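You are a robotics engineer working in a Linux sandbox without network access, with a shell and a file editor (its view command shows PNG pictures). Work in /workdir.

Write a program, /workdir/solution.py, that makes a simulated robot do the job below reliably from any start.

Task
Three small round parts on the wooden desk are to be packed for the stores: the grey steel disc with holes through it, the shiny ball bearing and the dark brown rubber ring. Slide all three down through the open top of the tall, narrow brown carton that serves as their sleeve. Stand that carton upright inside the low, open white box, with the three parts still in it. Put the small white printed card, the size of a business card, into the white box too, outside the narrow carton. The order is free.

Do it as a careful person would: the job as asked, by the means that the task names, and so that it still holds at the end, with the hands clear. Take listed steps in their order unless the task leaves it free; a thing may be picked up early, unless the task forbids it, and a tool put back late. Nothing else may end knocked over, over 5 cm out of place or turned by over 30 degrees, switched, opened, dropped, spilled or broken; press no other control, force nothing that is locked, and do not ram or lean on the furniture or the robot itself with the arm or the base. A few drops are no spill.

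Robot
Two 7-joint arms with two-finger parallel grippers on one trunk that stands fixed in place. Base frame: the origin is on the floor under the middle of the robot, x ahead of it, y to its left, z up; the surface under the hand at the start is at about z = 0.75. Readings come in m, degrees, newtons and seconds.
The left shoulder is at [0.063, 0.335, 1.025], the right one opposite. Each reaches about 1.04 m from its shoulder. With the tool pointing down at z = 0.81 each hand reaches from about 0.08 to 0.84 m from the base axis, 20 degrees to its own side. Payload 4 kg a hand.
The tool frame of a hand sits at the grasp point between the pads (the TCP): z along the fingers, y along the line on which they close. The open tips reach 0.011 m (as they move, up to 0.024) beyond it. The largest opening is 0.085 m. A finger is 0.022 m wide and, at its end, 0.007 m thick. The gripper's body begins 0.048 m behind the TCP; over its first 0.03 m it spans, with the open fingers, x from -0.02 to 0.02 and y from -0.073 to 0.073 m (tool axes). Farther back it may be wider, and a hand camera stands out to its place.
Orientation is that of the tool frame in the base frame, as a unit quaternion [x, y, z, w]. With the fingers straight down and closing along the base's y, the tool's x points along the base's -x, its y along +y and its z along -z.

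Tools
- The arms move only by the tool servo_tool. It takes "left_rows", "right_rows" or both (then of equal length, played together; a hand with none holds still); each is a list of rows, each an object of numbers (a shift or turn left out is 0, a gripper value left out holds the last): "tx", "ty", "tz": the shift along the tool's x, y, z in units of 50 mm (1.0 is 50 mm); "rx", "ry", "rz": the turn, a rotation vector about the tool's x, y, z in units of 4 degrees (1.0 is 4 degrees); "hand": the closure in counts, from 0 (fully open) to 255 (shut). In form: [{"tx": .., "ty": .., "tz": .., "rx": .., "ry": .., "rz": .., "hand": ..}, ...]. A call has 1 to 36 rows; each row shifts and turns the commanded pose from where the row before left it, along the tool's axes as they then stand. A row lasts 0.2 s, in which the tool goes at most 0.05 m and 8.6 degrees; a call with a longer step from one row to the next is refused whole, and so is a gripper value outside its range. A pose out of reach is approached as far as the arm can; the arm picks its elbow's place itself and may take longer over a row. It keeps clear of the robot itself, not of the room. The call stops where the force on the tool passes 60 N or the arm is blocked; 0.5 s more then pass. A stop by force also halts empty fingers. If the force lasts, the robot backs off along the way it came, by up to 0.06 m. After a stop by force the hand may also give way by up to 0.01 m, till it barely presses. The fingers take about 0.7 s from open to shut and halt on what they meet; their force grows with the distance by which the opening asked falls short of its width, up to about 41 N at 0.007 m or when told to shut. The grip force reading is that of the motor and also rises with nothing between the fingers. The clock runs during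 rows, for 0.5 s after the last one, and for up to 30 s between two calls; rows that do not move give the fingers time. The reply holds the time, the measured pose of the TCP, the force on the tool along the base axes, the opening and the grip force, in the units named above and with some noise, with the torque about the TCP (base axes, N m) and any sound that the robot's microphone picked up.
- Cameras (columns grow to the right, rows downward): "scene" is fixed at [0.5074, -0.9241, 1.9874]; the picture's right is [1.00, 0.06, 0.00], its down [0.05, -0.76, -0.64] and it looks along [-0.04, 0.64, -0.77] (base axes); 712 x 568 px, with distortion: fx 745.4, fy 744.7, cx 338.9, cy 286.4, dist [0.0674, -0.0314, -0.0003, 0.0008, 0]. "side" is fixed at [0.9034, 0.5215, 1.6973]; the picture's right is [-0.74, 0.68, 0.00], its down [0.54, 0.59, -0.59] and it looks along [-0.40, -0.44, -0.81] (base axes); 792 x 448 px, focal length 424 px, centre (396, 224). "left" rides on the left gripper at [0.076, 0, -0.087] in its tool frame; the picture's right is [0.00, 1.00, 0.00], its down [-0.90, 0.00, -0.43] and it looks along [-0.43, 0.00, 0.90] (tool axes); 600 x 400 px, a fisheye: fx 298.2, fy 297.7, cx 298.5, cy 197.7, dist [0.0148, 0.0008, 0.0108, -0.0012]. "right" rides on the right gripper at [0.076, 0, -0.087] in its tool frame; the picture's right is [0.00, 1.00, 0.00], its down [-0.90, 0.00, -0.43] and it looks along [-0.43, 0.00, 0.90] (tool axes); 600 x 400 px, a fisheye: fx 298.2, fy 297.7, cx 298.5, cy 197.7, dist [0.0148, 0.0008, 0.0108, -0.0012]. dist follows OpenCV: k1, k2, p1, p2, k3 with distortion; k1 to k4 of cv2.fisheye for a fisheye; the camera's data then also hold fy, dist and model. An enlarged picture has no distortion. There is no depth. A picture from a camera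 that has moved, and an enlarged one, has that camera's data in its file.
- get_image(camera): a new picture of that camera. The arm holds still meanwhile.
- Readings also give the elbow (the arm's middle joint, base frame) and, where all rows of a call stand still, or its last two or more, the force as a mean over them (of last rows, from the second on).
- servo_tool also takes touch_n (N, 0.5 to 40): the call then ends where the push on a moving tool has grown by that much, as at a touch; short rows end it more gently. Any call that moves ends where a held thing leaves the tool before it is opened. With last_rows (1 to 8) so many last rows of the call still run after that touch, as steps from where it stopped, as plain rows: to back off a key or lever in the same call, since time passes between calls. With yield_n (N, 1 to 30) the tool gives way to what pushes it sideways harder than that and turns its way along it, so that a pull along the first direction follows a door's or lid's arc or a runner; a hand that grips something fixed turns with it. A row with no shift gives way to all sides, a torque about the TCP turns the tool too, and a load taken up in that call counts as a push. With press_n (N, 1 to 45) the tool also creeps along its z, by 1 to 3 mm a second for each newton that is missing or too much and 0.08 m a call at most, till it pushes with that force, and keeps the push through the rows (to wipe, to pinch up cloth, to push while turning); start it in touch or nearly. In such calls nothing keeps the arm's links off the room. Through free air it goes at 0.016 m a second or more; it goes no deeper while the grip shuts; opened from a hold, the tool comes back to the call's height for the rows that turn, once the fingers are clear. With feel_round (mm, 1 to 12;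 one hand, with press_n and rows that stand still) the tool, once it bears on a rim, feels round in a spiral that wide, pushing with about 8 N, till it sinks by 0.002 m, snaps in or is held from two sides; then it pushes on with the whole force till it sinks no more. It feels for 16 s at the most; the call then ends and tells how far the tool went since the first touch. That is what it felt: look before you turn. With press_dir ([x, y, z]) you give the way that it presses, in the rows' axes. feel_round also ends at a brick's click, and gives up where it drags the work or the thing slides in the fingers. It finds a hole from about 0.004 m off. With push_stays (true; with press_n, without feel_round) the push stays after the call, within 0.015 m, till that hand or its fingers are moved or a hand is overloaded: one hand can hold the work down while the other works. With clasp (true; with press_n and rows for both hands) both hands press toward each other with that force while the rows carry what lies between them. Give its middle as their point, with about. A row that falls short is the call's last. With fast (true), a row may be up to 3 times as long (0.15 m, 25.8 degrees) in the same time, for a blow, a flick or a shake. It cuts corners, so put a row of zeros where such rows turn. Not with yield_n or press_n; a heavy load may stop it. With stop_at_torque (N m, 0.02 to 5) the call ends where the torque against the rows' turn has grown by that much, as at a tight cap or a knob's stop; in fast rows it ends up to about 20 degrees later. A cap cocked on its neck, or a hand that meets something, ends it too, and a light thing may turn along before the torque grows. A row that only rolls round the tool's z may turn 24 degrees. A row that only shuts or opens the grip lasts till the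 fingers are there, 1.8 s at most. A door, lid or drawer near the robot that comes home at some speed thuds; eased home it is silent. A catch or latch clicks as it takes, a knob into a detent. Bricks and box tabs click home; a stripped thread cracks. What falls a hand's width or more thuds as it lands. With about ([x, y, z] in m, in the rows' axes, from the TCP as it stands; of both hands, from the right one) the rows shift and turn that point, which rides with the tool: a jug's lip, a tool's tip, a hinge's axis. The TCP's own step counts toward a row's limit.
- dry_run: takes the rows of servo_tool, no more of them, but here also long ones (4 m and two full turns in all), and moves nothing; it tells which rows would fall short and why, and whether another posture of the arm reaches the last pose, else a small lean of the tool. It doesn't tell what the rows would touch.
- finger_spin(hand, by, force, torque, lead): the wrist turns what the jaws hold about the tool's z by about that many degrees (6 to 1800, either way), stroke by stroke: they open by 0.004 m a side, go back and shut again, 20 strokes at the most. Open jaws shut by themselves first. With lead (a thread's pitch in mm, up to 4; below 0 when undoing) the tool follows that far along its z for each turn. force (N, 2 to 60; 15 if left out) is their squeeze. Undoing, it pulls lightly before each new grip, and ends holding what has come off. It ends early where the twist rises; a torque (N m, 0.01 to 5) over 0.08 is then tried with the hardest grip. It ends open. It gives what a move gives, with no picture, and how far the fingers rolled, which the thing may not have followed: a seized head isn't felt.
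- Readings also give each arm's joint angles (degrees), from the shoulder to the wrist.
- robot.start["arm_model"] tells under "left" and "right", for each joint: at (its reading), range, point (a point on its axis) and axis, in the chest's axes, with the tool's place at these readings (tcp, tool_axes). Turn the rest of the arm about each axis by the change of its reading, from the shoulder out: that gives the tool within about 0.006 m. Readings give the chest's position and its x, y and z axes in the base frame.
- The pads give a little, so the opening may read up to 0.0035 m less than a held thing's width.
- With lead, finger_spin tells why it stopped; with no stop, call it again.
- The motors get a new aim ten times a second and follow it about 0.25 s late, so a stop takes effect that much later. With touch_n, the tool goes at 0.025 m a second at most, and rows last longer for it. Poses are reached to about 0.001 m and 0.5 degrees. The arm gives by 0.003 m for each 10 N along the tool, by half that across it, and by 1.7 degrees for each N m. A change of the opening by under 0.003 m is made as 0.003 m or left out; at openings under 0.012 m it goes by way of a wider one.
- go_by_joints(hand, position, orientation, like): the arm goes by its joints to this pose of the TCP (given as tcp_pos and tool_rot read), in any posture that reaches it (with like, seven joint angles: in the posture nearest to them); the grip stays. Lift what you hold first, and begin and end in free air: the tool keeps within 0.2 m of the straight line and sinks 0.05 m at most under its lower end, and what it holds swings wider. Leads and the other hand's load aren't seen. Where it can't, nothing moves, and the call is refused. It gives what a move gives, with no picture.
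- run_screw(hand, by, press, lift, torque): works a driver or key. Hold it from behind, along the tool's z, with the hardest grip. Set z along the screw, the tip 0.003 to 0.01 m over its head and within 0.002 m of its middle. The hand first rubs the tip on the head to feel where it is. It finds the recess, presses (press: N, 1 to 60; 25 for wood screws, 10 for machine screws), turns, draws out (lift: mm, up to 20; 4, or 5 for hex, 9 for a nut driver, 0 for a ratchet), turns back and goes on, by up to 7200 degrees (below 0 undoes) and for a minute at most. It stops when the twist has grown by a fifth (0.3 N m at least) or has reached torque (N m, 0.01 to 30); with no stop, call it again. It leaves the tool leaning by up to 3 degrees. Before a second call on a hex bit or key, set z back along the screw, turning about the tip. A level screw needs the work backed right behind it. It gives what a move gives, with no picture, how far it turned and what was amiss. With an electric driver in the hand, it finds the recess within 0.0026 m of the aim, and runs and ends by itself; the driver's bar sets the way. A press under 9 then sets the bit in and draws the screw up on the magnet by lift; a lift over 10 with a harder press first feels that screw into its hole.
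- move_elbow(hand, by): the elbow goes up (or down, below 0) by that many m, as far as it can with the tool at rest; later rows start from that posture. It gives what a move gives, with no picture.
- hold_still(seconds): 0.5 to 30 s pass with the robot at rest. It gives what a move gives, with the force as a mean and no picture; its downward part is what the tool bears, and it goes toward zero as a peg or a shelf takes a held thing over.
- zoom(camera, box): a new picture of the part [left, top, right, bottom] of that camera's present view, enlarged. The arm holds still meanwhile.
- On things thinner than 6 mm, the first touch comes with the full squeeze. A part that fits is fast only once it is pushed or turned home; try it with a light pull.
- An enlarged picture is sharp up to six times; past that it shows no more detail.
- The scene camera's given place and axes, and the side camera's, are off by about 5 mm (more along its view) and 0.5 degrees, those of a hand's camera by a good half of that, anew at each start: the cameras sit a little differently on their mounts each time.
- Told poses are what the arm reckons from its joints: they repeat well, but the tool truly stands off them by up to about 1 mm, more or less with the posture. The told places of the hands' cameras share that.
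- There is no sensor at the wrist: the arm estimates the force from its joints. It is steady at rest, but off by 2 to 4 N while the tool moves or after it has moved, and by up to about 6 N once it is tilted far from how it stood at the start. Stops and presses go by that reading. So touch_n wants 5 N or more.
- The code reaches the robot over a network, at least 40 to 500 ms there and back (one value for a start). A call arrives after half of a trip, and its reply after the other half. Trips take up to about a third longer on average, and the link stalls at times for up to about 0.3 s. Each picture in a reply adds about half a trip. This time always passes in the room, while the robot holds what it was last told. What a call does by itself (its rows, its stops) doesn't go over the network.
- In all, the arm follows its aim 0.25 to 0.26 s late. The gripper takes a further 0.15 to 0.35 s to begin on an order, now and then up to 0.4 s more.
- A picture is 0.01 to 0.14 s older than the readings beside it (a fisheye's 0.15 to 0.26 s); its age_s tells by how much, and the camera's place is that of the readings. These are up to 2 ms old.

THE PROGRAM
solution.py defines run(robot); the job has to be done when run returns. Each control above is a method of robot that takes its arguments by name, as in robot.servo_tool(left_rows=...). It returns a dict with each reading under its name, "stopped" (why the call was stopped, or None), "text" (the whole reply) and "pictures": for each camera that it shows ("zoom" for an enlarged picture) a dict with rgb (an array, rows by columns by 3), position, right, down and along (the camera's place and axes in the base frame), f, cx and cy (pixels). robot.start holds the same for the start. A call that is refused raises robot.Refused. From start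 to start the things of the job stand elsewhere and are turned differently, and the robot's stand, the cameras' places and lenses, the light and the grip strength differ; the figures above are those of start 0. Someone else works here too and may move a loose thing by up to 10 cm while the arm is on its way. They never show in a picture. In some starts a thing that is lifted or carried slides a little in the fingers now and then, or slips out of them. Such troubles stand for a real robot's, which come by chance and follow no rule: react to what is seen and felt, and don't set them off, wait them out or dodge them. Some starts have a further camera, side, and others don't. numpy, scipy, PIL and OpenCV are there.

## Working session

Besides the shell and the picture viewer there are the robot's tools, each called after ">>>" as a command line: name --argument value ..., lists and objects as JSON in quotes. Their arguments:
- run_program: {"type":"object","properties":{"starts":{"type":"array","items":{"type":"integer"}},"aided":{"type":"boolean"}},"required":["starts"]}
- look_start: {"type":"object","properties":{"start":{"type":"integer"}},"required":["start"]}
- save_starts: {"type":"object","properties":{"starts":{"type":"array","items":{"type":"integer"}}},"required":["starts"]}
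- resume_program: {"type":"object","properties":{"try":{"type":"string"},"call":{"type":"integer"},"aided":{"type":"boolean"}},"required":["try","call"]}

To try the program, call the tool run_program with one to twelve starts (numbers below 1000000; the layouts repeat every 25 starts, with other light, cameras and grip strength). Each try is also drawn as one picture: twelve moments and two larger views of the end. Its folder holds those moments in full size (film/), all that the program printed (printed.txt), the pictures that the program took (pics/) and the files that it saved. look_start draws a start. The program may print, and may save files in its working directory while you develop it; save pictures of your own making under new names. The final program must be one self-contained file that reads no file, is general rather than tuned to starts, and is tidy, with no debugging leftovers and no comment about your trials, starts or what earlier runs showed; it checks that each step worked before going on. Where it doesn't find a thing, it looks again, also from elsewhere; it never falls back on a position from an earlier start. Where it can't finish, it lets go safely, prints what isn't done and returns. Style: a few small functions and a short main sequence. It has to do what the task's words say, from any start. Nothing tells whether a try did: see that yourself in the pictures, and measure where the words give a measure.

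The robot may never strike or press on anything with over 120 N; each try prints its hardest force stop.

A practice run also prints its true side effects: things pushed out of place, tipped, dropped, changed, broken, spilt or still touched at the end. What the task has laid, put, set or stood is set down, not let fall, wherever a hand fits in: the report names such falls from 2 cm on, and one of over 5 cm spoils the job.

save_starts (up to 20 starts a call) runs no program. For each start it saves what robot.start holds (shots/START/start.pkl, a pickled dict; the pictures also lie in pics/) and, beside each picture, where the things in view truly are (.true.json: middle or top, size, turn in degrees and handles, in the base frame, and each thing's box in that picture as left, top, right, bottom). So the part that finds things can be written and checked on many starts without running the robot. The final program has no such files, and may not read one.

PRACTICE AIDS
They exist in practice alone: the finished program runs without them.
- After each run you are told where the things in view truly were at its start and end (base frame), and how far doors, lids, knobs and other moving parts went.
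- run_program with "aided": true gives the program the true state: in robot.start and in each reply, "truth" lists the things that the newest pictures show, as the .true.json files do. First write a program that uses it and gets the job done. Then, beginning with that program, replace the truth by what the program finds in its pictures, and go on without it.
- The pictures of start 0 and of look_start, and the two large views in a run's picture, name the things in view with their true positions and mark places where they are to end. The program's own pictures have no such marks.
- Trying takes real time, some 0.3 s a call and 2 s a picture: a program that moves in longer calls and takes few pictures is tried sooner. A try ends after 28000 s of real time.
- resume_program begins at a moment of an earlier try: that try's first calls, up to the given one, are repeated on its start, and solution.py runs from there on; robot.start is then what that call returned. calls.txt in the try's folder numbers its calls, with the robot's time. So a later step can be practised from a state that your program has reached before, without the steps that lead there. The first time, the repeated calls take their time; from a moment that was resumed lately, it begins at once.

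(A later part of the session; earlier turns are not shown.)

```bash
cd /workdir && ls && wc -l src/*.py && cat mk.sh && cat src/a_head.py src/b_vision.py
```

```text
__pycache__
base.py
cam.py
dbg.py
e1.py
e2.py
e3.py
e4.py
e5.py
ed.py
kin.py
lg.sh
lv.py
miss.py
mk.sh
mont.py
pics
runs
shots
sim.py
solution.py
src
src_v1
start0
t1.py
t10.py
t11.py
t12.py
t13.py
t14.py
t2.py
t3.py
t4.py
t5.py
t6.py
t7.py
t8.py
t9.py
tab.py
v
x1.py
x2.py
  107 src/a_head.py
  261 src/b_vision.py
  191 src/c_arm.py
  189 src/d_scene.py
   91 src/e_parts.py
  102 src/f_carton.py
  185 src/g_card.py
   55 src/h_main.py
 1181 total
cd /workdir; cat src/*.py > solution.py; [ "$1" = final ] || cat dbg.py >> solution.py; python3 -m py_compile solution.py
"""Pack three round parts into a narrow carton, stand it in a white box, and add a card."""
from contextlib import suppress
from dataclasses import dataclass, replace
from itertools import product

import cv2
import numpy as np
from scipy import ndimage
from scipy.spatial.transform import Rotation

DESK = 0.75                             # height of the desk top
CARTON = np.array([0.05, 0.07, 0.17])   # outer sizes, m
BOX = np.array([0.12, 0.16, 0.07])
CARD = np.array([0.055, 0.085, 0.001])
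WALL = 0.004                            # thickness of the cardboard
UP = np.array([0.0, 0.0, 1.0])


class Setback(Exception):
    """A step did not work out: look again and repeat it."""


# ---------------------------------------------------------------- geometry

def turn(axis, degrees):
    return Rotation.from_euler(axis, degrees, degrees=True).as_matrix()


def pointing_down(yaw, pitch=0.0, roll=0.0):
    """Tool orientation with the camera's side toward `yaw`; a pitch below 0 lifts that side."""
    return Rotation.from_euler("ZYX", [yaw, pitch, roll + 180], degrees=True).as_matrix()


def wrap(angle, period=360):
    return (angle + period / 2) % period - period / 2


def apart(a, b):
    """Level distance between two points or spots."""
    return np.hypot(a[0] - b[0], a[1] - b[1])


def to_room(spot, local):
    """Points given in the frame of a spot (x, y, yaw) on the desk, in the base frame."""
    return np.asarray(local) @ turn("z", spot[2]).T + [spot[0], spot[1], DESK]


def to_local(spot, points):
    return (np.asarray(points) - [spot[0], spot[1], DESK]) @ turn("z", spot[2])


def between(start, end, step, swing):
    """Poses on the straight way from one pose to another, without the first."""
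    spin = Rotation.from_matrix(start[1].T @ end[1]).as_rotvec()
    count = int(0.99 + max(np.linalg.norm(end[0] - start[0]) / step,
                           np.degrees(np.linalg.norm(spin)) / swing))
    shares = np.linspace(0, 1, count + 1)[:, None]
    return list(zip(start[0] + shares * (end[0] - start[0]),
                    start[1] @ Rotation.from_rotvec(shares * spin).as_matrix()))[1:]


def through(poses):
    """The poses, with enough others between them to judge the way."""
    return poses[:1] + [pose for a, b in zip(poses, poses[1:]) for pose in between(a, b, 0.04, 20)]


def above(pose, height):
    return pose[0] + height * UP, pose[1]


def behind(pose, distance):
    """The pose drawn back along its fingers."""
    return pose[0] - distance * pose[1][:, 2], pose[1]


def at_height(pose, height):
    return above(pose, height - pose[0][2])


def tip_reach(width):
    """How far the fingertips stand beyond the TCP at this opening."""
    return np.sqrt(0.05715 ** 2 - (width / 2 - 0.0055) ** 2) - 0.0326


def tip_drop(rotation, width):
    """How far the lowest corner of the pads lies under the TCP."""
    return 0.011 * abs(rotation[2, 0]) - tip_reach(width) * rotation[2, 2]


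def hand_balls(width):
    """Fingers, body and camera of a hand as balls (x, y, z, radius) in the tool frame."""
    y, tip = width / 2, tip_reach(width)
    half = [(0.007, y + 0.0035, tip - 0.004, 0.005), (-0.007, y + 0.0035, tip - 0.004, 0.005),
            (0.006, y + 0.005, tip - 0.014, 0.007), (-0.006, y + 0.005, tip - 0.014, 0.007),
            (0, y + 0.007, tip - 0.027, 0.012), (0, y + 0.012, tip - 0.046, 0.018),
            (0, y / 2 + 0.036, tip / 2 - 0.054, 0.018), (0, y / 6 + 0.049, -0.062, 0.018),
            (0, 0.035, -0.08, 0.025), (0.06, 0.025, -0.15, 0.025)]
    middle = [(0, 0, -0.076, 0.028), (0.082, 0, -0.1, 0.026), (0.05, 0, -0.115, 0.022),
              (-0.04, 0, -0.1, 0.026)] + [(0, 0, -z, 0.048) for z in np.arange(0.11, 0.32, 0.04)]
    return np.array(half + [(a, -b, c, r) for a, b, c, r in half] + middle)


def placed(balls, pose):
    """Balls of the tool frame, in the base frame."""
    return np.c_[balls[:, :3] @ pose[1].T + pose[0], balls[:, 3]]


# ---------------------------------------------------------------- seeing

LIGHT, YELLOW, RED = np.array([1, 1, 1]) / 3, np.array([0, 1, -1]), np.array([1, -1, 0])
BLUE = np.array([0, 0, 1])
SURE = 0.42                             # likeness from which a thing counts as seen
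CELL = 0.002
AREA = np.stack(np.meshgrid(np.arange(0.1, 1.1, CELL), np.arange(-0.8, 0.8, CELL), [0],
                            indexing="ij"), -1)[:, :, 0]


class View:
    """A hand camera's picture, which tells the log colour seen at points of the room."""

    def __init__(self, picture, shift=0.0, hidden=()):
        self.picture = picture
        self.eye = np.asarray(picture["position"]) + shift
        self.axes = np.array([picture["right"], picture["down"], picture["along"]])
        self.colour = np.log(picture["rgb"].astype(np.float32) + 15)
        blind = np.ones(self.colour.shape[:2], np.uint8)
        cv2.circle(blind, (int(picture["cx"]), int(picture["cy"])), int(1.08 * picture["f"]), 0, -1)
        for *centre, radius in hidden:
            size = picture["f"] * radius / np.linalg.norm(centre - self.eye)
            cv2.circle(blind, self.pixels(centre).astype(int).tolist(), int(size + 3), 1, -1)
        self.colour[blind > 0] = np.nan

    def pixels(self, points):
        lens = self.picture
        x, y, z = np.moveaxis((points - self.eye) @ self.axes.T, -1, 0)
        off_axis = np.hypot(x, y) + 1e-9
        angle = np.arctan2(off_axis, z)
        scale = angle * np.polyval([*lens["dist"][::-1], 1], np.minimum(angle, 1.5) ** 2) / off_axis
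        return np.stack([lens["cx"] + lens["f"] * scale * x,
                         lens["cy"] + lens["fy"] * scale * y], -1) - 0.5

    def at(self, points):
        """Colours at an array of points; NaN where they aren't in sight."""
        where = self.pixels(points).astype(np.float32).reshape(len(points), -1, 2)
        return cv2.remap(self.colour, where, None, cv2.INTER_LINEAR,
                         borderValue=(np.nan,) * 3).reshape(points.shape)


@dataclass
class Outline:
    """An edge of a thing, in pieces, across which a tone (None: any) falls by about `step`."""
    points: np.ndarray      # piece, point, xyz in the thing's frame
    normals: np.ndarray
    tone: np.ndarray = None
    step: float = 0.35
    reach: tuple = (0.002, 0.002)   # how far the tone is compared on the high and the low side
    yaws: range = range(1)

    def probes(self):
        """Points just on the high side and just on the low side of the edge."""
        offsets = np.outer([-self.reach[0], self.reach[1]], [0.3, 0.65, 1])
        return self.points + offsets[:, :, None, None, None] * self.normals

    def raised(self, height):
        return replace(self, points=self.points + height * UP)


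def pieces(corners):
    """Points and outward normals along a level, anticlockwise polyline."""
    start, end = np.array(corners[:-1], float), np.array(corners[1:], float)
    points = start[:, None] + np.linspace(0.1, 0.9, 6)[:, None] * (end - start)[:, None]
    normals = np.cross(end - start, UP) / np.linalg.norm(end - start, axis=1, keepdims=True)
    return points, np.broadcast_to(normals[:, None], points.shape)


def rectangle(size, inward=False):
    corners = np.array([(1, 0, 2), (1, 1, 2), (0, 1, 2), (-1, 1, 2), (-1, 0, 2), (-1, -1, 2),
                        (0, -1, 2), (1, -1, 2), (1, 0, 2)]) * size / 2
    return pieces(corners[::-1] if inward else corners)


def circles(*sizes):
    """Circles as (radius, height of the +x half, of the other half); a radius below 0 faces in."""
    angle = np.radians(np.arange(0, 360, 7.5)).reshape(8, 6)
    normals = np.stack([np.cos(angle), np.sin(angle), 0 * angle], -1)
    points = [radius * normals + np.where(normals[..., :1] > 0, near, far) * UP
              for radius, near, far in sizes]
    return np.concatenate(points), np.concatenate([normals] * len(sizes))


HOLLOW = np.array([2 * WALL, 2 * WALL, 0])
OUTLINES = {
    "carton": Outline(*rectangle(CARTON - HOLLOW, True), LIGHT, 0.5, (0.003, 0.005), range(0, 180, 6)),
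    "box": Outline(*rectangle(BOX - HOLLOW, True), LIGHT, 0.2, (0.003, 0.005), range(0, 180, 3)),
    "card": Outline(*rectangle(CARD), BLUE, 0.6, (0.004, 0.004), range(0, 180, 6)),
    "part": Outline(*circles((0.0205, 0.009, 0.009)), -YELLOW, 0.2, (0.006, 0.009)),
    "bearing": Outline(*circles((-0.0168, 0.012, 0.012), (0.0103, 0.012, 0.012)), LIGHT, 0.2),
    "ring": Outline(*circles((0.0215, 0, 0.009), (0.0138, 0.009, 0)), None, 0.42),
    "disc": Outline(*circles((0.019, 0.014, 0.014)), None, 0.42),
    "edge": Outline(*np.delete(pieces([(x, 0, 0) for x in np.arange(0.003, 0.21, 0.012)]), range(3, 11), 1)),
    "corner": Outline(*pieces([(0, y, 0) for y in (-0.28, -0.21, -0.14, -0.07)]
                              + [(x, 0, 0) for x in (0, 0.06, 0.12, 0.18, 0.24)]),
                      -RED, 0.15, (0.006, 0.006), range(-24, 25, 2)),
}


def known_mean(values, axis, least=1):
    """Mean of the values that aren't NaN; NaN where fewer than `least` are known."""
    count = np.isfinite(values).sum(axis)
    return np.where(count >= least, np.nansum(values, axis) / np.maximum(count, 1), np.nan)


def likeness(outline, views, spots):
    """For each spot, how well the views show the outline there: about 0 to 1."""
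    probes = outline.probes()
    turned = np.einsum("sij,...j->s...i", turn("z", spots[:, 2:]), probes)
    points = turned + (spots * [1, 1, 0] + DESK * UP)[:, None, None, None, None]
    scores = []
    for view in views:
        colour = view.at(points)
        change = (colour[:, 0] - colour[:, 1]).mean(1)
        tone = outline.tone
        if tone is None:
            tone = known_mean(change, 2)[:, :, None]
            tone /= np.linalg.norm(tone, axis=-1, keepdims=True) + 1e-9
        piece = known_mean(np.tanh((change * tone).sum(-1) / outline.step), 2, 3)
        mean = known_mean(piece, 1, 5)
        scores.append(mean - 0.7 * known_mean(np.abs(piece - mean[:, None]), 1))
    ranked = np.sort(np.nan_to_num(scores, nan=0.0), 0)
    return ranked[-min(len(views), 3):].mean(0)


def climb(score, start, span, rounds=5):
    """The best value near `start` and its score, on ever finer grids."""
    best = np.array(start, float)
    grid = np.array(list(product(*[np.linspace(-s, s, 5) if s else [0] for s in span])))
    for level in range(rounds):
        tried = best + grid / 2 ** level
        scores = score(tried)
        best = tried[np.argmax(scores)]
    return best, scores.max()


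def candidates(outline, views, region, count):
    """Rough spots in a region of AREA where the views, laid over each other, show the outline."""
    rows, columns = ndimage.find_objects(ndimage.maximum_filter(region, 121).astype(int))[0]
    plane = AREA[rows, columns] + (DESK + outline.points[..., 2].mean()) * UP
    layers = []
    for view in views:
        tone = view.at(plane) @ outline.tone
        around = cv2.blur(np.nan_to_num(tone), (31, 31)) / (cv2.blur(1.0 * np.isfinite(tone), (31, 31)) + 1e-9)
        layers.append(np.tanh((tone - around) / outline.step / 2))
    fused = np.nan_to_num(known_mean(np.array(layers), 0)).astype(np.float32)
    responses = []
    for yaw in outline.yaws:
        cells = np.round(outline.probes() @ turn("z", yaw).T / CELL).astype(int)[..., :2]
        half = np.abs(cells).max() + 3
        kernel = np.zeros((2 * half + 1,) * 2, np.float32)
        for side, sign in zip(cells + half, (1, -1)):
            np.add.at(kernel, (side[..., 0], side[..., 1]), sign)
        responses.append(cv2.filter2D(fused, -1, cv2.GaussianBlur(kernel, (0, 0), 0.7)))
    best, which = np.max(responses, 0), np.argmax(responses, 0)
    peaks = np.argwhere((best == ndimage.maximum_filter(best, 11)) & region[rows, columns])
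    peaks = sorted(map(tuple, peaks), key=lambda peak: -best[peak])[:count]
    return [(*plane[peak][:2], outline.yaws[which[peak]]) for peak in peaks]


def refine(outline, views, rough, span=0.003):
    """The spot near a rough one where the outline fits best, and its likeness."""
    swing = outline.yaws.step * 0.6 if len(outline.yaws) > 1 else 0
    return climb(lambda spots: likeness(outline, views, spots), rough, (span, span, swing))


def find(outline, views, region, count=12):
    """The spots in a region that show the outline, the best first."""
    fits = [refine(outline, views, rough) for rough in candidates(outline, views, region, count)]
    spots = []
    for spot, score in sorted(fits, key=lambda fit: -fit[1]):
        if score > SURE and all(apart(spot, other) > 0.03 for other in spots):
            spots.append(spot)
    return spots


def around(spot, radius):
    """The region of AREA within a radius of a spot."""
    return np.linalg.norm(AREA[..., :2] - spot[:2], axis=-1) < radius


def confirm(name, view, expected, radius=0.016, rise=0.0):
    """The exact spot of a thing that should be within a radius of an expected one."""
    spots = find(OUTLINES[name].raised(rise), [view], around(expected, radius), 3)
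    twist = wrap(spots[0][2] - expected[2], 180) if spots else np.inf
    if abs(twist) > 800 * radius:
        raise Setback(f"the {name} is not where it was expected")
    return np.array([*spots[0][:2], expected[2] + twist])


def comb(outline, view, rough, spans):
    """The best fit of a sharp outline within spans of x, y and yaw, and its likeness."""
    def score(spots):
        return likeness(outline, [view], spots)

    tried = rough + np.array(list(product(*[np.linspace(-s, s, 27) if s else [0] for s in spans])))
    return climb(score, tried[np.argmax(score(tried))], np.divide(spans, 13), 3)


def confirm_part(view, expected):
    """The exact spot of the round part near an expected one, or None."""
    toward = view.eye - expected
    rough = np.array([*expected[:2], np.degrees(np.arctan2(toward[1], toward[0]))])
    for name in ("bearing", "ring", "disc"):
        spot, score = comb(OUTLINES[name], view, rough, (0.014, 0.014, 0))
        if score > SURE:
            return spot
    return None


def bare_wood(views):
    """The region of AREA where the views show the bare desk top."""
    plane = AREA + DESK * UP
    ahead = (np.abs(plane[..., 0] - 0.62) < 0.12) & (np.abs(plane[..., 1]) < 0.35)
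    votes = []
    for view in views:
        hue = cv2.GaussianBlur(view.at(plane) @ np.c_[RED, YELLOW], (5, 5), 1)
        off = np.linalg.norm((hue - np.nanmedian(hue[ahead], 0)) / [0.1, 0.17], axis=-1)
        votes.append(np.where(np.isfinite(off), off < 1, np.nan))
    wood = ndimage.binary_opening(known_mean(np.array(votes), 0) > 0.3, iterations=2)
    labels, _ = ndimage.label(wood)
    return labels == np.bincount(labels[ahead & wood]).argmax()


def desk_corner(views, wood):
    """The desk's near left corner as a spot: x runs along the left edge, away from the robot."""
    border = AREA[wood & ~ndimage.binary_erosion(wood, border_value=1)]

    def straightest(values):
        counts, bounds = np.histogram(values[values < np.percentile(values, 2) + 0.04],
                                      np.arange(-1.2, 1.2, CELL))
        counts = ndimage.gaussian_filter1d(counts.astype(float), 1)
        return counts.max(), bounds[counts.argmax()]

    yaw = max(np.arange(-30, 30, 0.25), key=lambda a: straightest(border @ turn("z", a)[:, 0])[0])
    local = border @ turn("z", yaw)
    rough = turn("z", yaw) @ [straightest(local[:, 0])[1], -straightest(-local[:, 1])[1], 0]
    return refine(OUTLINES["corner"], views, rough + yaw * UP)[0]


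def camera_shift(pictures, position, rotation, width):
    """Where the hand camera truly sits, in the tool frame, from the outline of the open pads."""
    y, tip = width / 2, tip_reach(width)
    edges = [((0.011, y + 0.001, tip), (0.011, y + 0.006, tip), (0, 0, 1)),
             ((0.009, y, tip), (-0.009, y, tip), (0, -1, 0)),
             ((-0.011, y, tip - 0.003), (-0.011, y, tip - 0.034), (0, -1, 0))]
    probes = np.array([[np.linspace(a, b, 10) + gap * np.array(out) for a, b, out in edges]
                       for gap in (0.0004, 0.0009, 0.0015, -0.0004, -0.0009, -0.0015)])
    probes = np.concatenate([probes, probes * [1, -1, 1]], 1)
    warmth = np.mean([picture["rgb"] @ np.array([1.0, 0, -1]) for picture in pictures], 0)
    view = View(pictures[-1])

    def contrast(shifts):
        pixels = view.pixels((probes - shifts[:, None, None, None]) @ rotation.T + position)
        seen = ndimage.map_coordinates(warmth, np.moveaxis(pixels, -1, 0)[::-1], order=1)
        return (seen[:, :3] - seen[:, 3:]).mean((1, 2, 3))

    tried = np.array(list(product(np.arange(-0.009, 0.0091, 0.001), repeat=3)))
    return climb(contrast, tried[np.argmax(contrast(tried))], [0.001] * 3)[0] - [0.002, 0, 0]
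```

```bash
cd /workdir && cat src/c_arm.py src/d_scene.py
```

```text
# ---------------------------------------------------------------- arms

TRAVEL = DESK + 0.37                    # height at which the hands go from place to place
OPEN = 0.0855
UPPER_ARM, FOREARM, HAND = 0.4208, 0.3143, 0.3095
CAMERA = np.array([0.076, 0, -0.087])


@dataclass
class Load:
    """A thing in a hand: a pose in which to set it down, and balls round it in the tool frame."""
    name: str
    rest: tuple
    balls: tuple = ()


class Arm:
    """One arm with its gripper and camera. A pose is (position, rotation matrix) of the tool."""

    def __init__(self, robot, side):
        self.robot, self.side = robot, side
        self.sign = 1 if side == "left" else -1
        self.senses = [-self.sign, 1, self.sign, 1, self.sign, 1, self.sign]
        model = robot.start["arm_model"][side]
        self.limits = np.array(model["range"])
        self.shoulder = np.add(robot.start["chest position"], model["point"][1])
        self.shift = None       # correction of the camera's place
        self.parked = False
        self.load = None
        self.note(robot.start)

    def note(self, reply, aim=None):
        """Take over the readings; rows count from the last aim as long as that was reached."""
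        self.pose = (np.array(reply[f"{self.side}_tcp_pos"]),
                     Rotation.from_quat(reply[f"{self.side}_tool_rot"]).as_matrix())
        self.joints = np.array(reply[f"{self.side}_joint angles"])
        self.width = reply[f"{self.side}_width"]
        self.squeeze = reply[f"{self.side}_finger_force"]
        reached = aim and not reply["stopped"] and np.linalg.norm(aim[0] - self.pose[0]) < 0.003
        self.aim = aim if reached else self.pose
        return reply

    def play(self, rows, aim, **options):
        self.parked = False
        return self.note(self.robot.servo_tool(**{f"{self.side}_rows": rows}, **options), aim)

    def rows(self, poses):
        rows = []
        for (p0, r0), (p1, r1) in zip([self.aim] + poses, poses):
            row = np.r_[(p1 - p0) @ r0 / 0.05, Rotation.from_matrix(r0.T @ r1).as_rotvec(True) / 4]
            rows.append(dict(zip(("tx", "ty", "tz", "rx", "ry", "rz"), row.tolist())))
        return rows

    def steer(self, pose, step, swing, **options):
        """Go straight to a pose; returns why the way ended early, or None."""
        way = between(self.aim, pose, step, swing)
        for first in range(0, len(way), 36):
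            poses = way[first:first + 36]
            stopped = self.play(self.rows(poses), poses[-1], **options)["stopped"]
            if stopped:
                return stopped
        return "it fell short" if np.linalg.norm(pose[0] - self.pose[0]) > 0.012 else None

    def move(self, pose, step=0.03, swing=6):
        stopped = self.steer(pose, step, swing)
        self.check_load()
        if stopped and "left the tool" in stopped:
            stopped = self.steer(pose, step, swing)
        if stopped:
            raise Setback(f"the {self.side} hand did not arrive: {stopped}")

    def creep(self, pose):
        """Go slowly, and no farther than to a touch; returns the distance still left."""
        self.steer(pose, 0.004, 2, touch_n=7)
        return np.linalg.norm(pose[0] - self.pose[0])

    def swing(self, pose, joints, splits=2):
        """Rise, and go by the joints to a pose in free air; by halves if the way is too long."""
        self.rise()
        self.parked = False
        try:
            reply = self.robot.go_by_joints(
                hand=self.side, position=pose[0].tolist(), like=joints.tolist(),
                orientation=Rotation.from_matrix(pose[1]).as_quat().tolist())
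        except self.robot.Refused:
            if not splits:
                raise
            half = (self.joints + joints) / 2
            self.swing(self.aloft(self.pose_at(half)), half, splits - 1)
            return self.swing(pose, joints, splits - 1)
        self.note(reply, pose)
        self.check_load()
        if reply["stopped"]:
            raise Setback(f"the {self.side} arm was stopped: {reply['stopped']}")

    def rise(self):
        if self.pose[0][2] < TRAVEL - 0.02:
            self.move(self.aloft(self.aim))

    def aloft(self, pose):
        """The pose at travel height over this one, drawn in as far as the arm's reach asks."""
        position = np.array([*pose[0][:2], max(TRAVEL, pose[0][2])])
        wrist = position - HAND * pose[1][:, 2] - self.shoulder
        room = np.sqrt((0.95 * (UPPER_ARM + FOREARM)) ** 2 - wrist[2] ** 2)
        position[:2] -= wrist[:2] * max(0, 1 - room / np.linalg.norm(wrist[:2]))
        return position, pose[1]

    def grip(self, width):
        """Open or shut the fingers to a width; returns the reply."""
        return self.play([{"hand": float(np.clip(255 * (1 - width / OPEN), 0, 255))}], self.aim)

    def release(self, width):
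        self.check_load()
        self.load = None
        return self.grip(width)

    def check_load(self):
        if self.load and not self.feels_something():
            name, self.load = self.load.name, None
            raise Setback(f"the {name} is not in the {self.side} hand")

    def feels_something(self):
        return self.width > 0.0004 and self.squeeze > 2

    def picture(self):
        self.play([{}], self.aim)
        return self.robot.get_image(camera=self.side)["pictures"][self.side], self.pose

    def view(self, picture, pose):
        fingers = hand_balls(self.width)
        hidden = [*fingers[fingers[:, 2] > -0.09], *(self.load.balls if self.load else ())]
        return View(picture, pose[1] @ self.shift, placed(np.array(hidden), pose))

    def look(self):
        return self.view(*self.picture())

    def slack(self, joints):
        """For each posture, how far its joints stay from their stops and from a straight wrist."""
        slack = np.minimum(joints - self.limits[:, 0], self.limits[:, 1] - joints).min((0, 2))
        return np.minimum(slack, np.abs(joints[..., 5]).min(0) - 8)

    def can_follow(self, poses):
        """Whether the arm can go straight on through the poses from the posture that it has."""
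        fan = self.postures(through([self.aim] + poses))
        if fan is None:
            return False
        akin = np.abs(fan[0][0] - self.joints)[:, 4:].max(1) < 25
        return bool(np.any(self.slack(fan[0])[akin] > 12))

    def pose_at(self, joints):
        angles = joints * self.senses
        upper = turn("ZYZ", angles[:3])
        lower = upper @ turn("y", angles[3])
        flange = lower @ turn("ZYZ", angles[4:])
        return self.shoulder + (UPPER_ARM * upper + FOREARM * lower + HAND * flange) @ UP, flange * [-1, -1, 1]

    def postures(self, poses):
        """Joint angles [pose, posture, joint], elbows [pose, posture] and the elbow's swivel
        for a fan of postures through the poses; None if they are out of reach."""
        reach = np.array([p - HAND * r[:, 2] for p, r in poses])[:, None] - self.shoulder
        length = np.linalg.norm(reach, axis=-1, keepdims=True)
        if length.max() > UPPER_ARM + FOREARM - 0.01 or length.min() < 0.26:
            return None
        swivel = np.arange(-60, 61, 10)
        along = reach / length
        aside = np.cross(UP, along) / np.linalg.norm(along[..., :2], axis=-1, keepdims=True)
        out = (np.cos(np.radians(swivel))[:, None] * np.cross(along, aside)
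               + np.sin(np.radians(swivel))[:, None] * aside)
        lift = np.arccos((UPPER_ARM ** 2 + length ** 2 - FOREARM ** 2) / (2 * UPPER_ARM * length))
        upper = np.cos(lift) * along + np.sin(lift) * out
        lower = (reach - UPPER_ARM * upper) / FOREARM
        hinge = np.cross(out, along)
        frames = [np.stack([np.cross(hinge, z), hinge, z], -1) for z in (upper, lower)]
        flange = np.array([r * [-1, -1, 1] for _, r in poses])[:, None]
        shoulder, wrist = twists(frames[0]), twists(np.swapaxes(frames[1], -1, -2) @ flange)
        leans_back = (upper * along)[..., :2].sum(-1, keepdims=True) < 0
        bend = np.degrees(np.arccos((upper * lower).sum(-1, keepdims=True)))
        arm = np.concatenate([np.where(leans_back, shoulder[1], shoulder[0]), bend], -1)
        joints = np.concatenate([np.concatenate([arm, way], -1) for way in wrist], 1)
        return (np.unwrap(wrap(joints * self.senses), period=360, axis=0),
                np.tile(self.shoulder + UPPER_ARM * upper, (1, 2, 1)), np.tile(swivel, 2))


def twists(frames):
    """Both sets of z-y-z angles of rotation matrices."""
    angles = np.degrees(np.stack([np.arctan2(frames[..., 1, 2], frames[..., 0, 2]),
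                                  np.arccos(np.clip(frames[..., 2, 2], -1, 1)),
                                  np.arctan2(frames[..., 2, 1], -frames[..., 2, 0])], -1))
    return angles, angles * [1, -1, 1] + [180, 0, 180]


# ---------------------------------------------------------------- the desk, and ways over it

CLUTTER = 0.1                           # height allowed for whatever else lies on the desk
CHAIR = 0.26                            # and for a chair's back in front of it


@dataclass
class Plan:
    """Poses for one arm to pass through, and its joint angles aloft over the first of them."""
    arm: Arm
    poses: list
    joints: np.ndarray
    merit: float


def best(plans):
    return max(filter(None, plans), key=lambda plan: plan.merit, default=None)


class Desk:
    """What has been seen on the desk, and the two arms that work over it."""

    def __init__(self, robot):
        self.arms = self.left, self.right = Arm(robot, "left"), Arm(robot, "right")
        self.corner = self.room = None
        self.spots, self.parts = {}, []
        self.mirages = []       # spots where a close look showed no part
        self.packed = 0         # parts let into the carton
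        self.setbacks = 0
        self.chance = np.random.default_rng(0)

    def survey(self):
        """Look over the whole desk with both hands and find the things anew."""
        views, offset = [], 0.03 * np.sin(2 * self.setbacks)
        for arm in self.arms:
            self.park(arm)
        for arm in self.arms:
            rotation = pointing_down(0, -27)
            poses = [(np.array([x + offset, arm.sign * (y - 2 * offset), TRAVEL]), rotation)
                     for x, y in ((0.4, 0.38), (0.56, 0.3), (0.72, 0.12), (0.56, 0.04), (0.4, 0.1))]
            self.begin(self.plan(arm, poses))
            shots = []
            for pose in poses:
                arm.move(pose, 0.045)
                shots.append(arm.picture())
            if arm.shift is None:
                arm.shift = camera_shift([picture for picture, _ in shots], *arm.pose, arm.width)
            views += [arm.view(*shot) for shot in shots]
        self.read(views)
        if "box" in self.spots and "card" not in self.spots:
            self.peer_into_box()

    def peer_into_box(self):
        """Look for the card straight down into each end of the box."""
        for end in (-0.05, 0.05):
            view = self.look_at(to_room(self.spots["box"], [0, end, 0.1]), self.arms, lean=0)
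            for spot in find(OUTLINES["card"].raised(WALL), [view], around(self.spots["box"], 0.07)):
                self.spots["card"] = spot
                return

    def read(self, views):
        wood = bare_wood(views)
        self.corner = desk_corner(views, wood)
        local = to_local(self.corner, AREA)
        top = (local[..., 0] > 0) & (local[..., 1] < 0)
        region = top & ndimage.binary_dilation(wood, iterations=40)
        found = {name: find(OUTLINES[name], views, region) for name in ("box", "carton", "card")}
        self.spots = {name: spots[0] for name, spots in found.items() if spots}
        parts = find(OUTLINES["part"], views, top & ndimage.binary_closing(wood, iterations=25))
        self.parts = [part for part in parts if sum(apart(part, m) < 0.01 for m in self.mirages) < 2][:3]
        clutter = ndimage.binary_opening(top & ~wood, iterations=9)
        clutter[clutter] = self.gaps(AREA[clutter] + DESK * UP) > 0.035
        for name, radius in (("box", BOX[1] / 2), ("card", CARD[1] * 0.7)):
            if name in self.spots:
                clutter &= ~around(self.spots[name], radius)
        self.room = CELL * ndimage.distance_transform_edt(~clutter)

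    def in_box(self, name):
        """Whether the middle of the named thing was seen inside the white box."""
        if not {name, "box"} <= set(self.spots):
            return False
        middle = to_local(self.spots["box"], to_room(self.spots[name], [0, 0, 0]))
        return bool(np.all(np.abs(middle[:2]) < BOX[:2] / 2 - 0.02))

    def blocks(self, skip):
        """The known obstacles as (spot, middle, size)."""
        if self.corner is not None and "chair" not in skip:
            yield self.corner, (-0.1, -1.3, 0), (0.14, 2, 2 * CHAIR)
        if "carton" in self.spots and "carton" not in skip:
            yield self.spots["carton"], (0, 0, CARTON[2] / 2), CARTON
        if "box" in self.spots:
            for way in np.array([(1, 0, 0), (-1, 0, 0), (0, 1, 0), (0, -1, 0)]):
                yield self.spots["box"], (way * (BOX - WALL) + UP * BOX) / 2, np.where(way, WALL, BOX)
        for index, part in enumerate(self.parts):
            if index not in skip:
                yield part, (0, 0, 0), (0.04, 0.04, 0.028)

    def gaps(self, points, skip=()):
        """Distance from each point to the nearest known obstacle."""
        gaps = np.full(points.shape[:-1], 1.0)
        for spot, middle, size in self.blocks(skip):
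            out = np.abs(to_local(spot, points) - middle) - np.divide(size, 2)
            gaps = np.minimum(gaps, np.linalg.norm(np.maximum(out, 0), axis=-1))
        return gaps

    def clutter_gaps(self, points):
        """Distance from each point to whatever else lies on the desk."""
        if self.room is None:
            return np.ones(len(points))
        level = ndimage.map_coordinates(self.room, ((points - AREA[0, 0]) / CELL).T[:2],
                                        order=0, mode="nearest")
        return np.hypot(level, np.maximum(points[:, 2] - DESK - CLUTTER, 0))

    def clearance(self, way, width, skip=()):
        """How near a hand comes, on its way, to the known obstacles and to the other things."""
        balls = np.concatenate([placed(hand_balls(width), pose) for pose in way])
        return ((self.gaps(balls[:, :3], skip) - balls[:, 3]).min(),
                (self.clutter_gaps(balls[:, :3]) - balls[:, 3]).min())

    def plan(self, arm, poses, width=OPEN, skip=(), cost=0.0, like=None):
        """A plan to come from aloft and pass through the poses; None where that isn't safe."""
        corners = [arm.aloft(poses[0])] + poses
        if arm.postures(corners) is None:
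            return None
        way = through(corners)
        gap, loose = self.clearance(way, width, skip)
        fan = arm.postures(way) if gap > 0.006 else None
        if fan is None:
            return None
        joints, elbows, swivel = fan
        wrists = np.array([behind(pose, HAND)[0] for pose in way])[:, None]
        links = np.array([elbows + share * (end - elbows) for end in (arm.shoulder, wrists)
                          for share in (0.1, 0.3, 0.5, 0.7)])
        slack = arm.slack(joints) * (self.gaps(links[:, ::2]).min((0, 1)) > 0.065)
        change = (joints[0] - arm.joints) / 500 if like is None else (joints[0] - like) / 200
        ease = np.where(slack > 7, np.minimum(slack, 25) / 25 - np.abs(swivel) / 90
                        - np.abs(joints[0, :, 4]) / 400 - np.abs(change).max(1), -np.inf)
        if ease.max() == -np.inf:
            return None
        merit = ease.max() + 80 * min(gap, 0.025) + 100 * min(loose, 0.015) - cost
        variety = self.chance.uniform(0, min(0.3 * self.setbacks, 1))
        return Plan(arm, poses, joints[0, ease.argmax()], merit + variety)

    def park(self, arm):
        if not arm.parked:
            pose = np.array([0.35, arm.sign * 0.65, TRAVEL + 0.03]), pointing_down(arm.sign * 30, -10)
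            arm.swing(pose, self.plan(arm, [pose]).joints)
            arm.parked = True

    def low_way(self, plan):
        """Poses that bring a loaded hand straight to a plan's start, as low as is safe; or none."""
        ends = plan.arm.aim, plan.poses[0]
        for height in np.linspace(max(end[0][2] for end in ends), TRAVEL, 8):
            way = [at_height(end, height) for end in ends]
            if min(self.clearance(through(way), plan.arm.width)) > 0.045:
                return way if plan.arm.can_follow(way + plan.poses) else []
        return []

    def begin(self, plan, width=None, alone=True):
        """Clear the other arm away and go to the plan's first pose; returns the arm."""
        if plan is None:
            raise Setback("no safe way was found for the next move")
        arm = plan.arm
        if alone:
            self.park(self.left if arm is self.right else self.right)
        way = self.low_way(plan) if arm.load else []
        if not way:
            arm.swing(arm.aloft(plan.poses[0]), plan.joints)
        if width:
            arm.grip(width)
        for pose in way + plan.poses[:1]:
            arm.move(pose)
        return arm

    def look_at(self, point, arms, aside=0.0, lean=0.15):
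        """A close view from above and a little from the robot's side, where the desk doesn't glare."""
        def plans():
            for arm, yaw, pitch, height in product(arms, range(-90, 91, 30), (-28, -15), (0.24, 0.32, 0.4)):
                rotation = pointing_down(yaw, pitch)
                eye = point + [-lean * height, aside, height]
                yield self.plan(arm, [(eye - rotation @ CAMERA, rotation)], arm.width,
                                cost=abs(yaw) / 200 + pitch / 10 + 6 * height + arm.parked)

        return self.begin(best(plans())).look()

    def update(self, name, view, **options):
        self.spots[name] = confirm(name, view, self.spots[name], **options)
```

```bash
cd /workdir && cat src/e_parts.py src/f_carton.py
```

```text
# ---------------------------------------------------------------- the round parts

PART_OPEN, PART_SHUT = 0.064, 0.028
PEEKS = (0.11, 0), (0.06, 0.09), (0.06, -0.09)  # back and aside, to see past a held part


def part_pose(spot, rotation):
    """The pose in which the very ends of the pads take a part that lies at a spot."""
    pad = rotation @ [-0.014 * rotation[2, 0], 0, tip_reach(0.04)]
    return np.array([*(spot - pad)[:2], DESK + 0.0015 + tip_drop(rotation, 0.038)]), rotation


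def mouth_pose(carton, rotation, held):
    """The pose that dips a held part into the carton's mouth, the fingers just over the rim."""
    height = DESK + CARTON[2] + 0.006 + tip_drop(rotation, 0.038)
    return np.array([*(carton - rotation @ held)[:2], height]), rotation


def plan_insert(desk, arm, taken_pitch):
    """The part only fits on edge, so the hand pitches over between taking and letting go."""
    def plans():
        for side, skew, tilt in product((0, 180), (0, -10, 10), (60, 70, 80)):
            yaw = desk.spots["carton"][2] + side + skew
            rotation = pointing_down(yaw, taken_pitch - tilt)
            pose = mouth_pose(desk.spots["carton"], rotation, tip_reach(0.04) * UP)
            for back, aside in PEEKS if tilt - taken_pitch <= 80 else ():
                peek = pose[0] + turn("z", yaw) @ [-back, aside, 0.05], rotation
                yield desk.plan(arm, [peek, above(pose, 0.03), pose], 0.05, ["carton"],
                                abs(skew) / 20 + (80 - tilt) / 40 + 3 * abs(aside))

    return best(plans())


def plan_pick(desk):
    """The best way to take one of the parts such that the same hand can put it into the carton."""
    def plans():
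        for arm, pitch in product(desk.arms, range(-20, 31, 10)):
            insert = plan_insert(desk, arm, pitch)
            for index, yaw in product(range(len(desk.parts)), range(0, 360, 15)) if insert else ():
                pose = part_pose(desk.parts[index], pointing_down(yaw, pitch))
                yield desk.plan(arm, [above(pose, 0.055), pose], PART_OPEN, [index],
                                (pitch / 30) ** 2 - insert.merit, insert.joints)

    return best(plans())


def pick_part(desk, plan):
    """Take a part off the desk."""
    hover = plan.poses[0]
    desk.parts.sort(key=lambda part: apart(part, hover[0]))
    arm = desk.begin(plan, PART_OPEN)
    spot = confirm_part(arm.look(), desk.parts[0])
    if spot is None:
        desk.mirages.append(desk.parts[0])
        raise Setback("a part is not where it was expected")
    pose = part_pose(spot, hover[1])
    arm.move(above(pose, 0.025), 0.015)
    if arm.creep(pose) > 0.004:
        raise Setback("the fingers met something on the way down")
    arm.grip(PART_SHUT)
    held = (to_room(spot, 0.006 * UP) - arm.pose[0]) @ arm.pose[1] * [1, 0, 1]
    arm.load = Load("part", pose, [(*held, 0.026)])
    del desk.parts[0]
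    arm.move(hover, 0.015)


def insert_part(desk, arm):
    """Turn the held part on edge over the carton and let it slide in."""
    pitch = -np.degrees(np.arcsin(arm.load.rest[1][2, 0]))
    plan = plan_insert(desk, arm, round(pitch))
    desk.update("carton", desk.begin(plan).look())
    pose = mouth_pose(desk.spots["carton"], plan.poses[0][1], arm.load.balls[0][:3])
    arm.move(above(pose, 0.03), 0.02)
    if arm.creep(pose) > 0.004:
        arm.move(above(pose, 0.05), 0.01)
        raise Setback("the part did not enter the carton")
    arm.release(0.052)
    desk.packed += 1
    arm.move(above(pose, 0.04), 0.01)
    desk.update("carton", desk.look_at(to_room(desk.spots["carton"], 0.1 * UP), [arm]), radius=0.05)


def pack_part(desk):
    """Put the handiest part into the carton, or else move the carton out of the way."""
    plan = plan_pick(desk)
    if plan is None:
        return shift_carton(desk)
    pick_part(desk, plan)
    insert_part(desk, plan.arm)


# ---------------------------------------------------------------- the carton

OVER_BOX = BOX[2] + 0.025               # the lift that takes the carton over the white box's wall


def carton_pose(spot, yaw, pitch, floor=0.0):
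    """The pose that holds the standing carton just under its rim."""
    return to_room(spot, (floor + CARTON[2] - 0.02) * UP), pointing_down(spot[2] + yaw, pitch)


def plan_carry(desk, goal, lift):
    """The best plan to carry the carton upright to a spot, with its grasp and its turn there."""
    options = []
    for arm, flip, yaw, pitch in product(desk.arms, (0, 180), range(0, 360, 90), (0, -15, 15, -30, 30, -45)):
        target = goal + flip * UP
        start, end = (carton_pose(spot, yaw, pitch) for spot in (desk.spots["carton"], target))
        back = 0.12 if apart(goal, desk.spots["box"]) < BOX[0] / 2 else 0
        peek = end[0] + turn("z", target[2] + yaw) @ [-back, 0, lift], end[1]
        cost = (abs(pitch) / 45 + abs(wrap(target[2] - desk.spots["carton"][2])) / 200
                + (yaw % 180 == 0) + 4 * apart(start[0], peek[0])
                + 20 * max(0.08 - desk.clutter_gaps(peek[0][None] * [1, 1, 0])[0], 0))
        poses = [above(start, 0.1), start, above(start, lift), peek, above(end, lift), end]
        feet = np.array([position for position, _ in through(poses[2:5])]) - 0.1 * UP
        plan = desk.gaps(feet, ["carton"]).min() > 0.055 and desk.plan(arm, poses, OPEN, ["carton"], cost)
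        if plan:
            options.append((plan, (yaw, pitch), flip * UP))
    if not options:
        raise Setback("no hand can carry the carton to where it has to go")
    return max(options, key=lambda option: option[0].merit)


def pick_carton(desk, plan, grasp):
    """Take the carton by its top and carry it to where the plan looks ahead."""
    arm = desk.begin(plan, OPEN)
    desk.update("carton", arm.look())
    pose = carton_pose(desk.spots["carton"], *grasp)
    arm.move(above(pose, 0.05), 0.015)
    if arm.creep(pose) > 0.004:
        raise Setback("the fingers met the carton's rim")
    width = CARTON[0 if grasp[0] % 180 else 1]
    arm.grip(width + 0.006)
    arm.grip(width - 0.002)
    axis = to_room(desk.spots.pop("carton"), np.outer(np.linspace(0.025, 0.145, 5), UP))
    arm.load = Load("carton", pose, np.c_[(axis - pose[0]) @ pose[1], np.full(5, 0.046)])
    arm.check_load()
    arm.move(at_height(pose, plan.poses[3][0][2]), 0.015)
    arm.move(plan.poses[3], 0.025, 5)
    return arm


def stand_carton(desk, arm, grasp, spot, floor):
    """Lower the held carton till it stands, let go, and see that it stays upright there."""
    pose = carton_pose(spot, *grasp, floor)
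    hover = at_height(pose, arm.aim[0][2])
    arm.move(hover, 0.02, 4)
    if arm.creep(above(pose, -0.003)) > 0.03:
        arm.move(hover, 0.01)
        raise Setback("the carton came down on something")
    arm.release(OPEN)
    arm.move(above(pose, 0.1), 0.015)
    desk.spots["carton"] = spot
    desk.update("carton", arm.look(), rise=floor)


def free_spot(desk):
    """A spot with room all round that both hands reach, off the card's way to the edge."""
    points = AREA[::10, ::10].reshape(-1, 3) + DESK * UP
    local = to_local(desk.corner, points)
    room = np.min([desk.gaps(points, ["carton", "chair"]), desk.clutter_gaps(points),
                   local[:, 0] + 0.03, -local[:, 1]], 0)
    if "card" in desk.spots and not desk.in_box("card"):
        for point in np.linspace(desk.spots["card"], desk.corner, 10):
            room = np.minimum(room, apart(points.T, point) - 0.03)
    merit = np.minimum(room, 0.14) - 0.2 * apart(points.T, (0.7, 0.05))
    merit[apart(points.T, desk.spots["box"]) < BOX[1] / 2] = -1
    return points[merit.argmax()] * [1, 1, 0]


def shift_carton(desk):
    """Stand the carton on a free spot with its broad side to the robot."""
    spot = free_spot(desk)
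    if apart(spot, desk.spots["carton"]) < 0.01:
        raise Setback("the carton has no better place to stand")
    way = np.linspace(desk.spots["carton"], spot, 20) * [1, 1, 0] + (DESK + 0.08) * UP
    clear = min(desk.gaps(way, ["carton"]).min(), desk.clutter_gaps(way[3:]).min()) > 0.06
    plan, grasp, flip = plan_carry(desk, spot, 0.03 if clear else OVER_BOX)
    stand_carton(desk, pick_carton(desk, plan, grasp), grasp, spot + flip, 0.0)


def box_carton(desk):
    """Stand the carton in the half of the white box that the card leaves free."""
    end = -np.copysign(0.033, to_local(desk.spots["box"], desk.spots["card"])[1])

    def place():
        return np.array([*to_room(desk.spots["box"], [0, end, 0])[:2], desk.spots["box"][2] + 90])

    plan, grasp, flip = plan_carry(desk, place(), OVER_BOX)
    arm = pick_carton(desk, plan, grasp)
    desk.update("box", arm.look())
    stand_carton(desk, arm, grasp, place() + flip, WALL)
```

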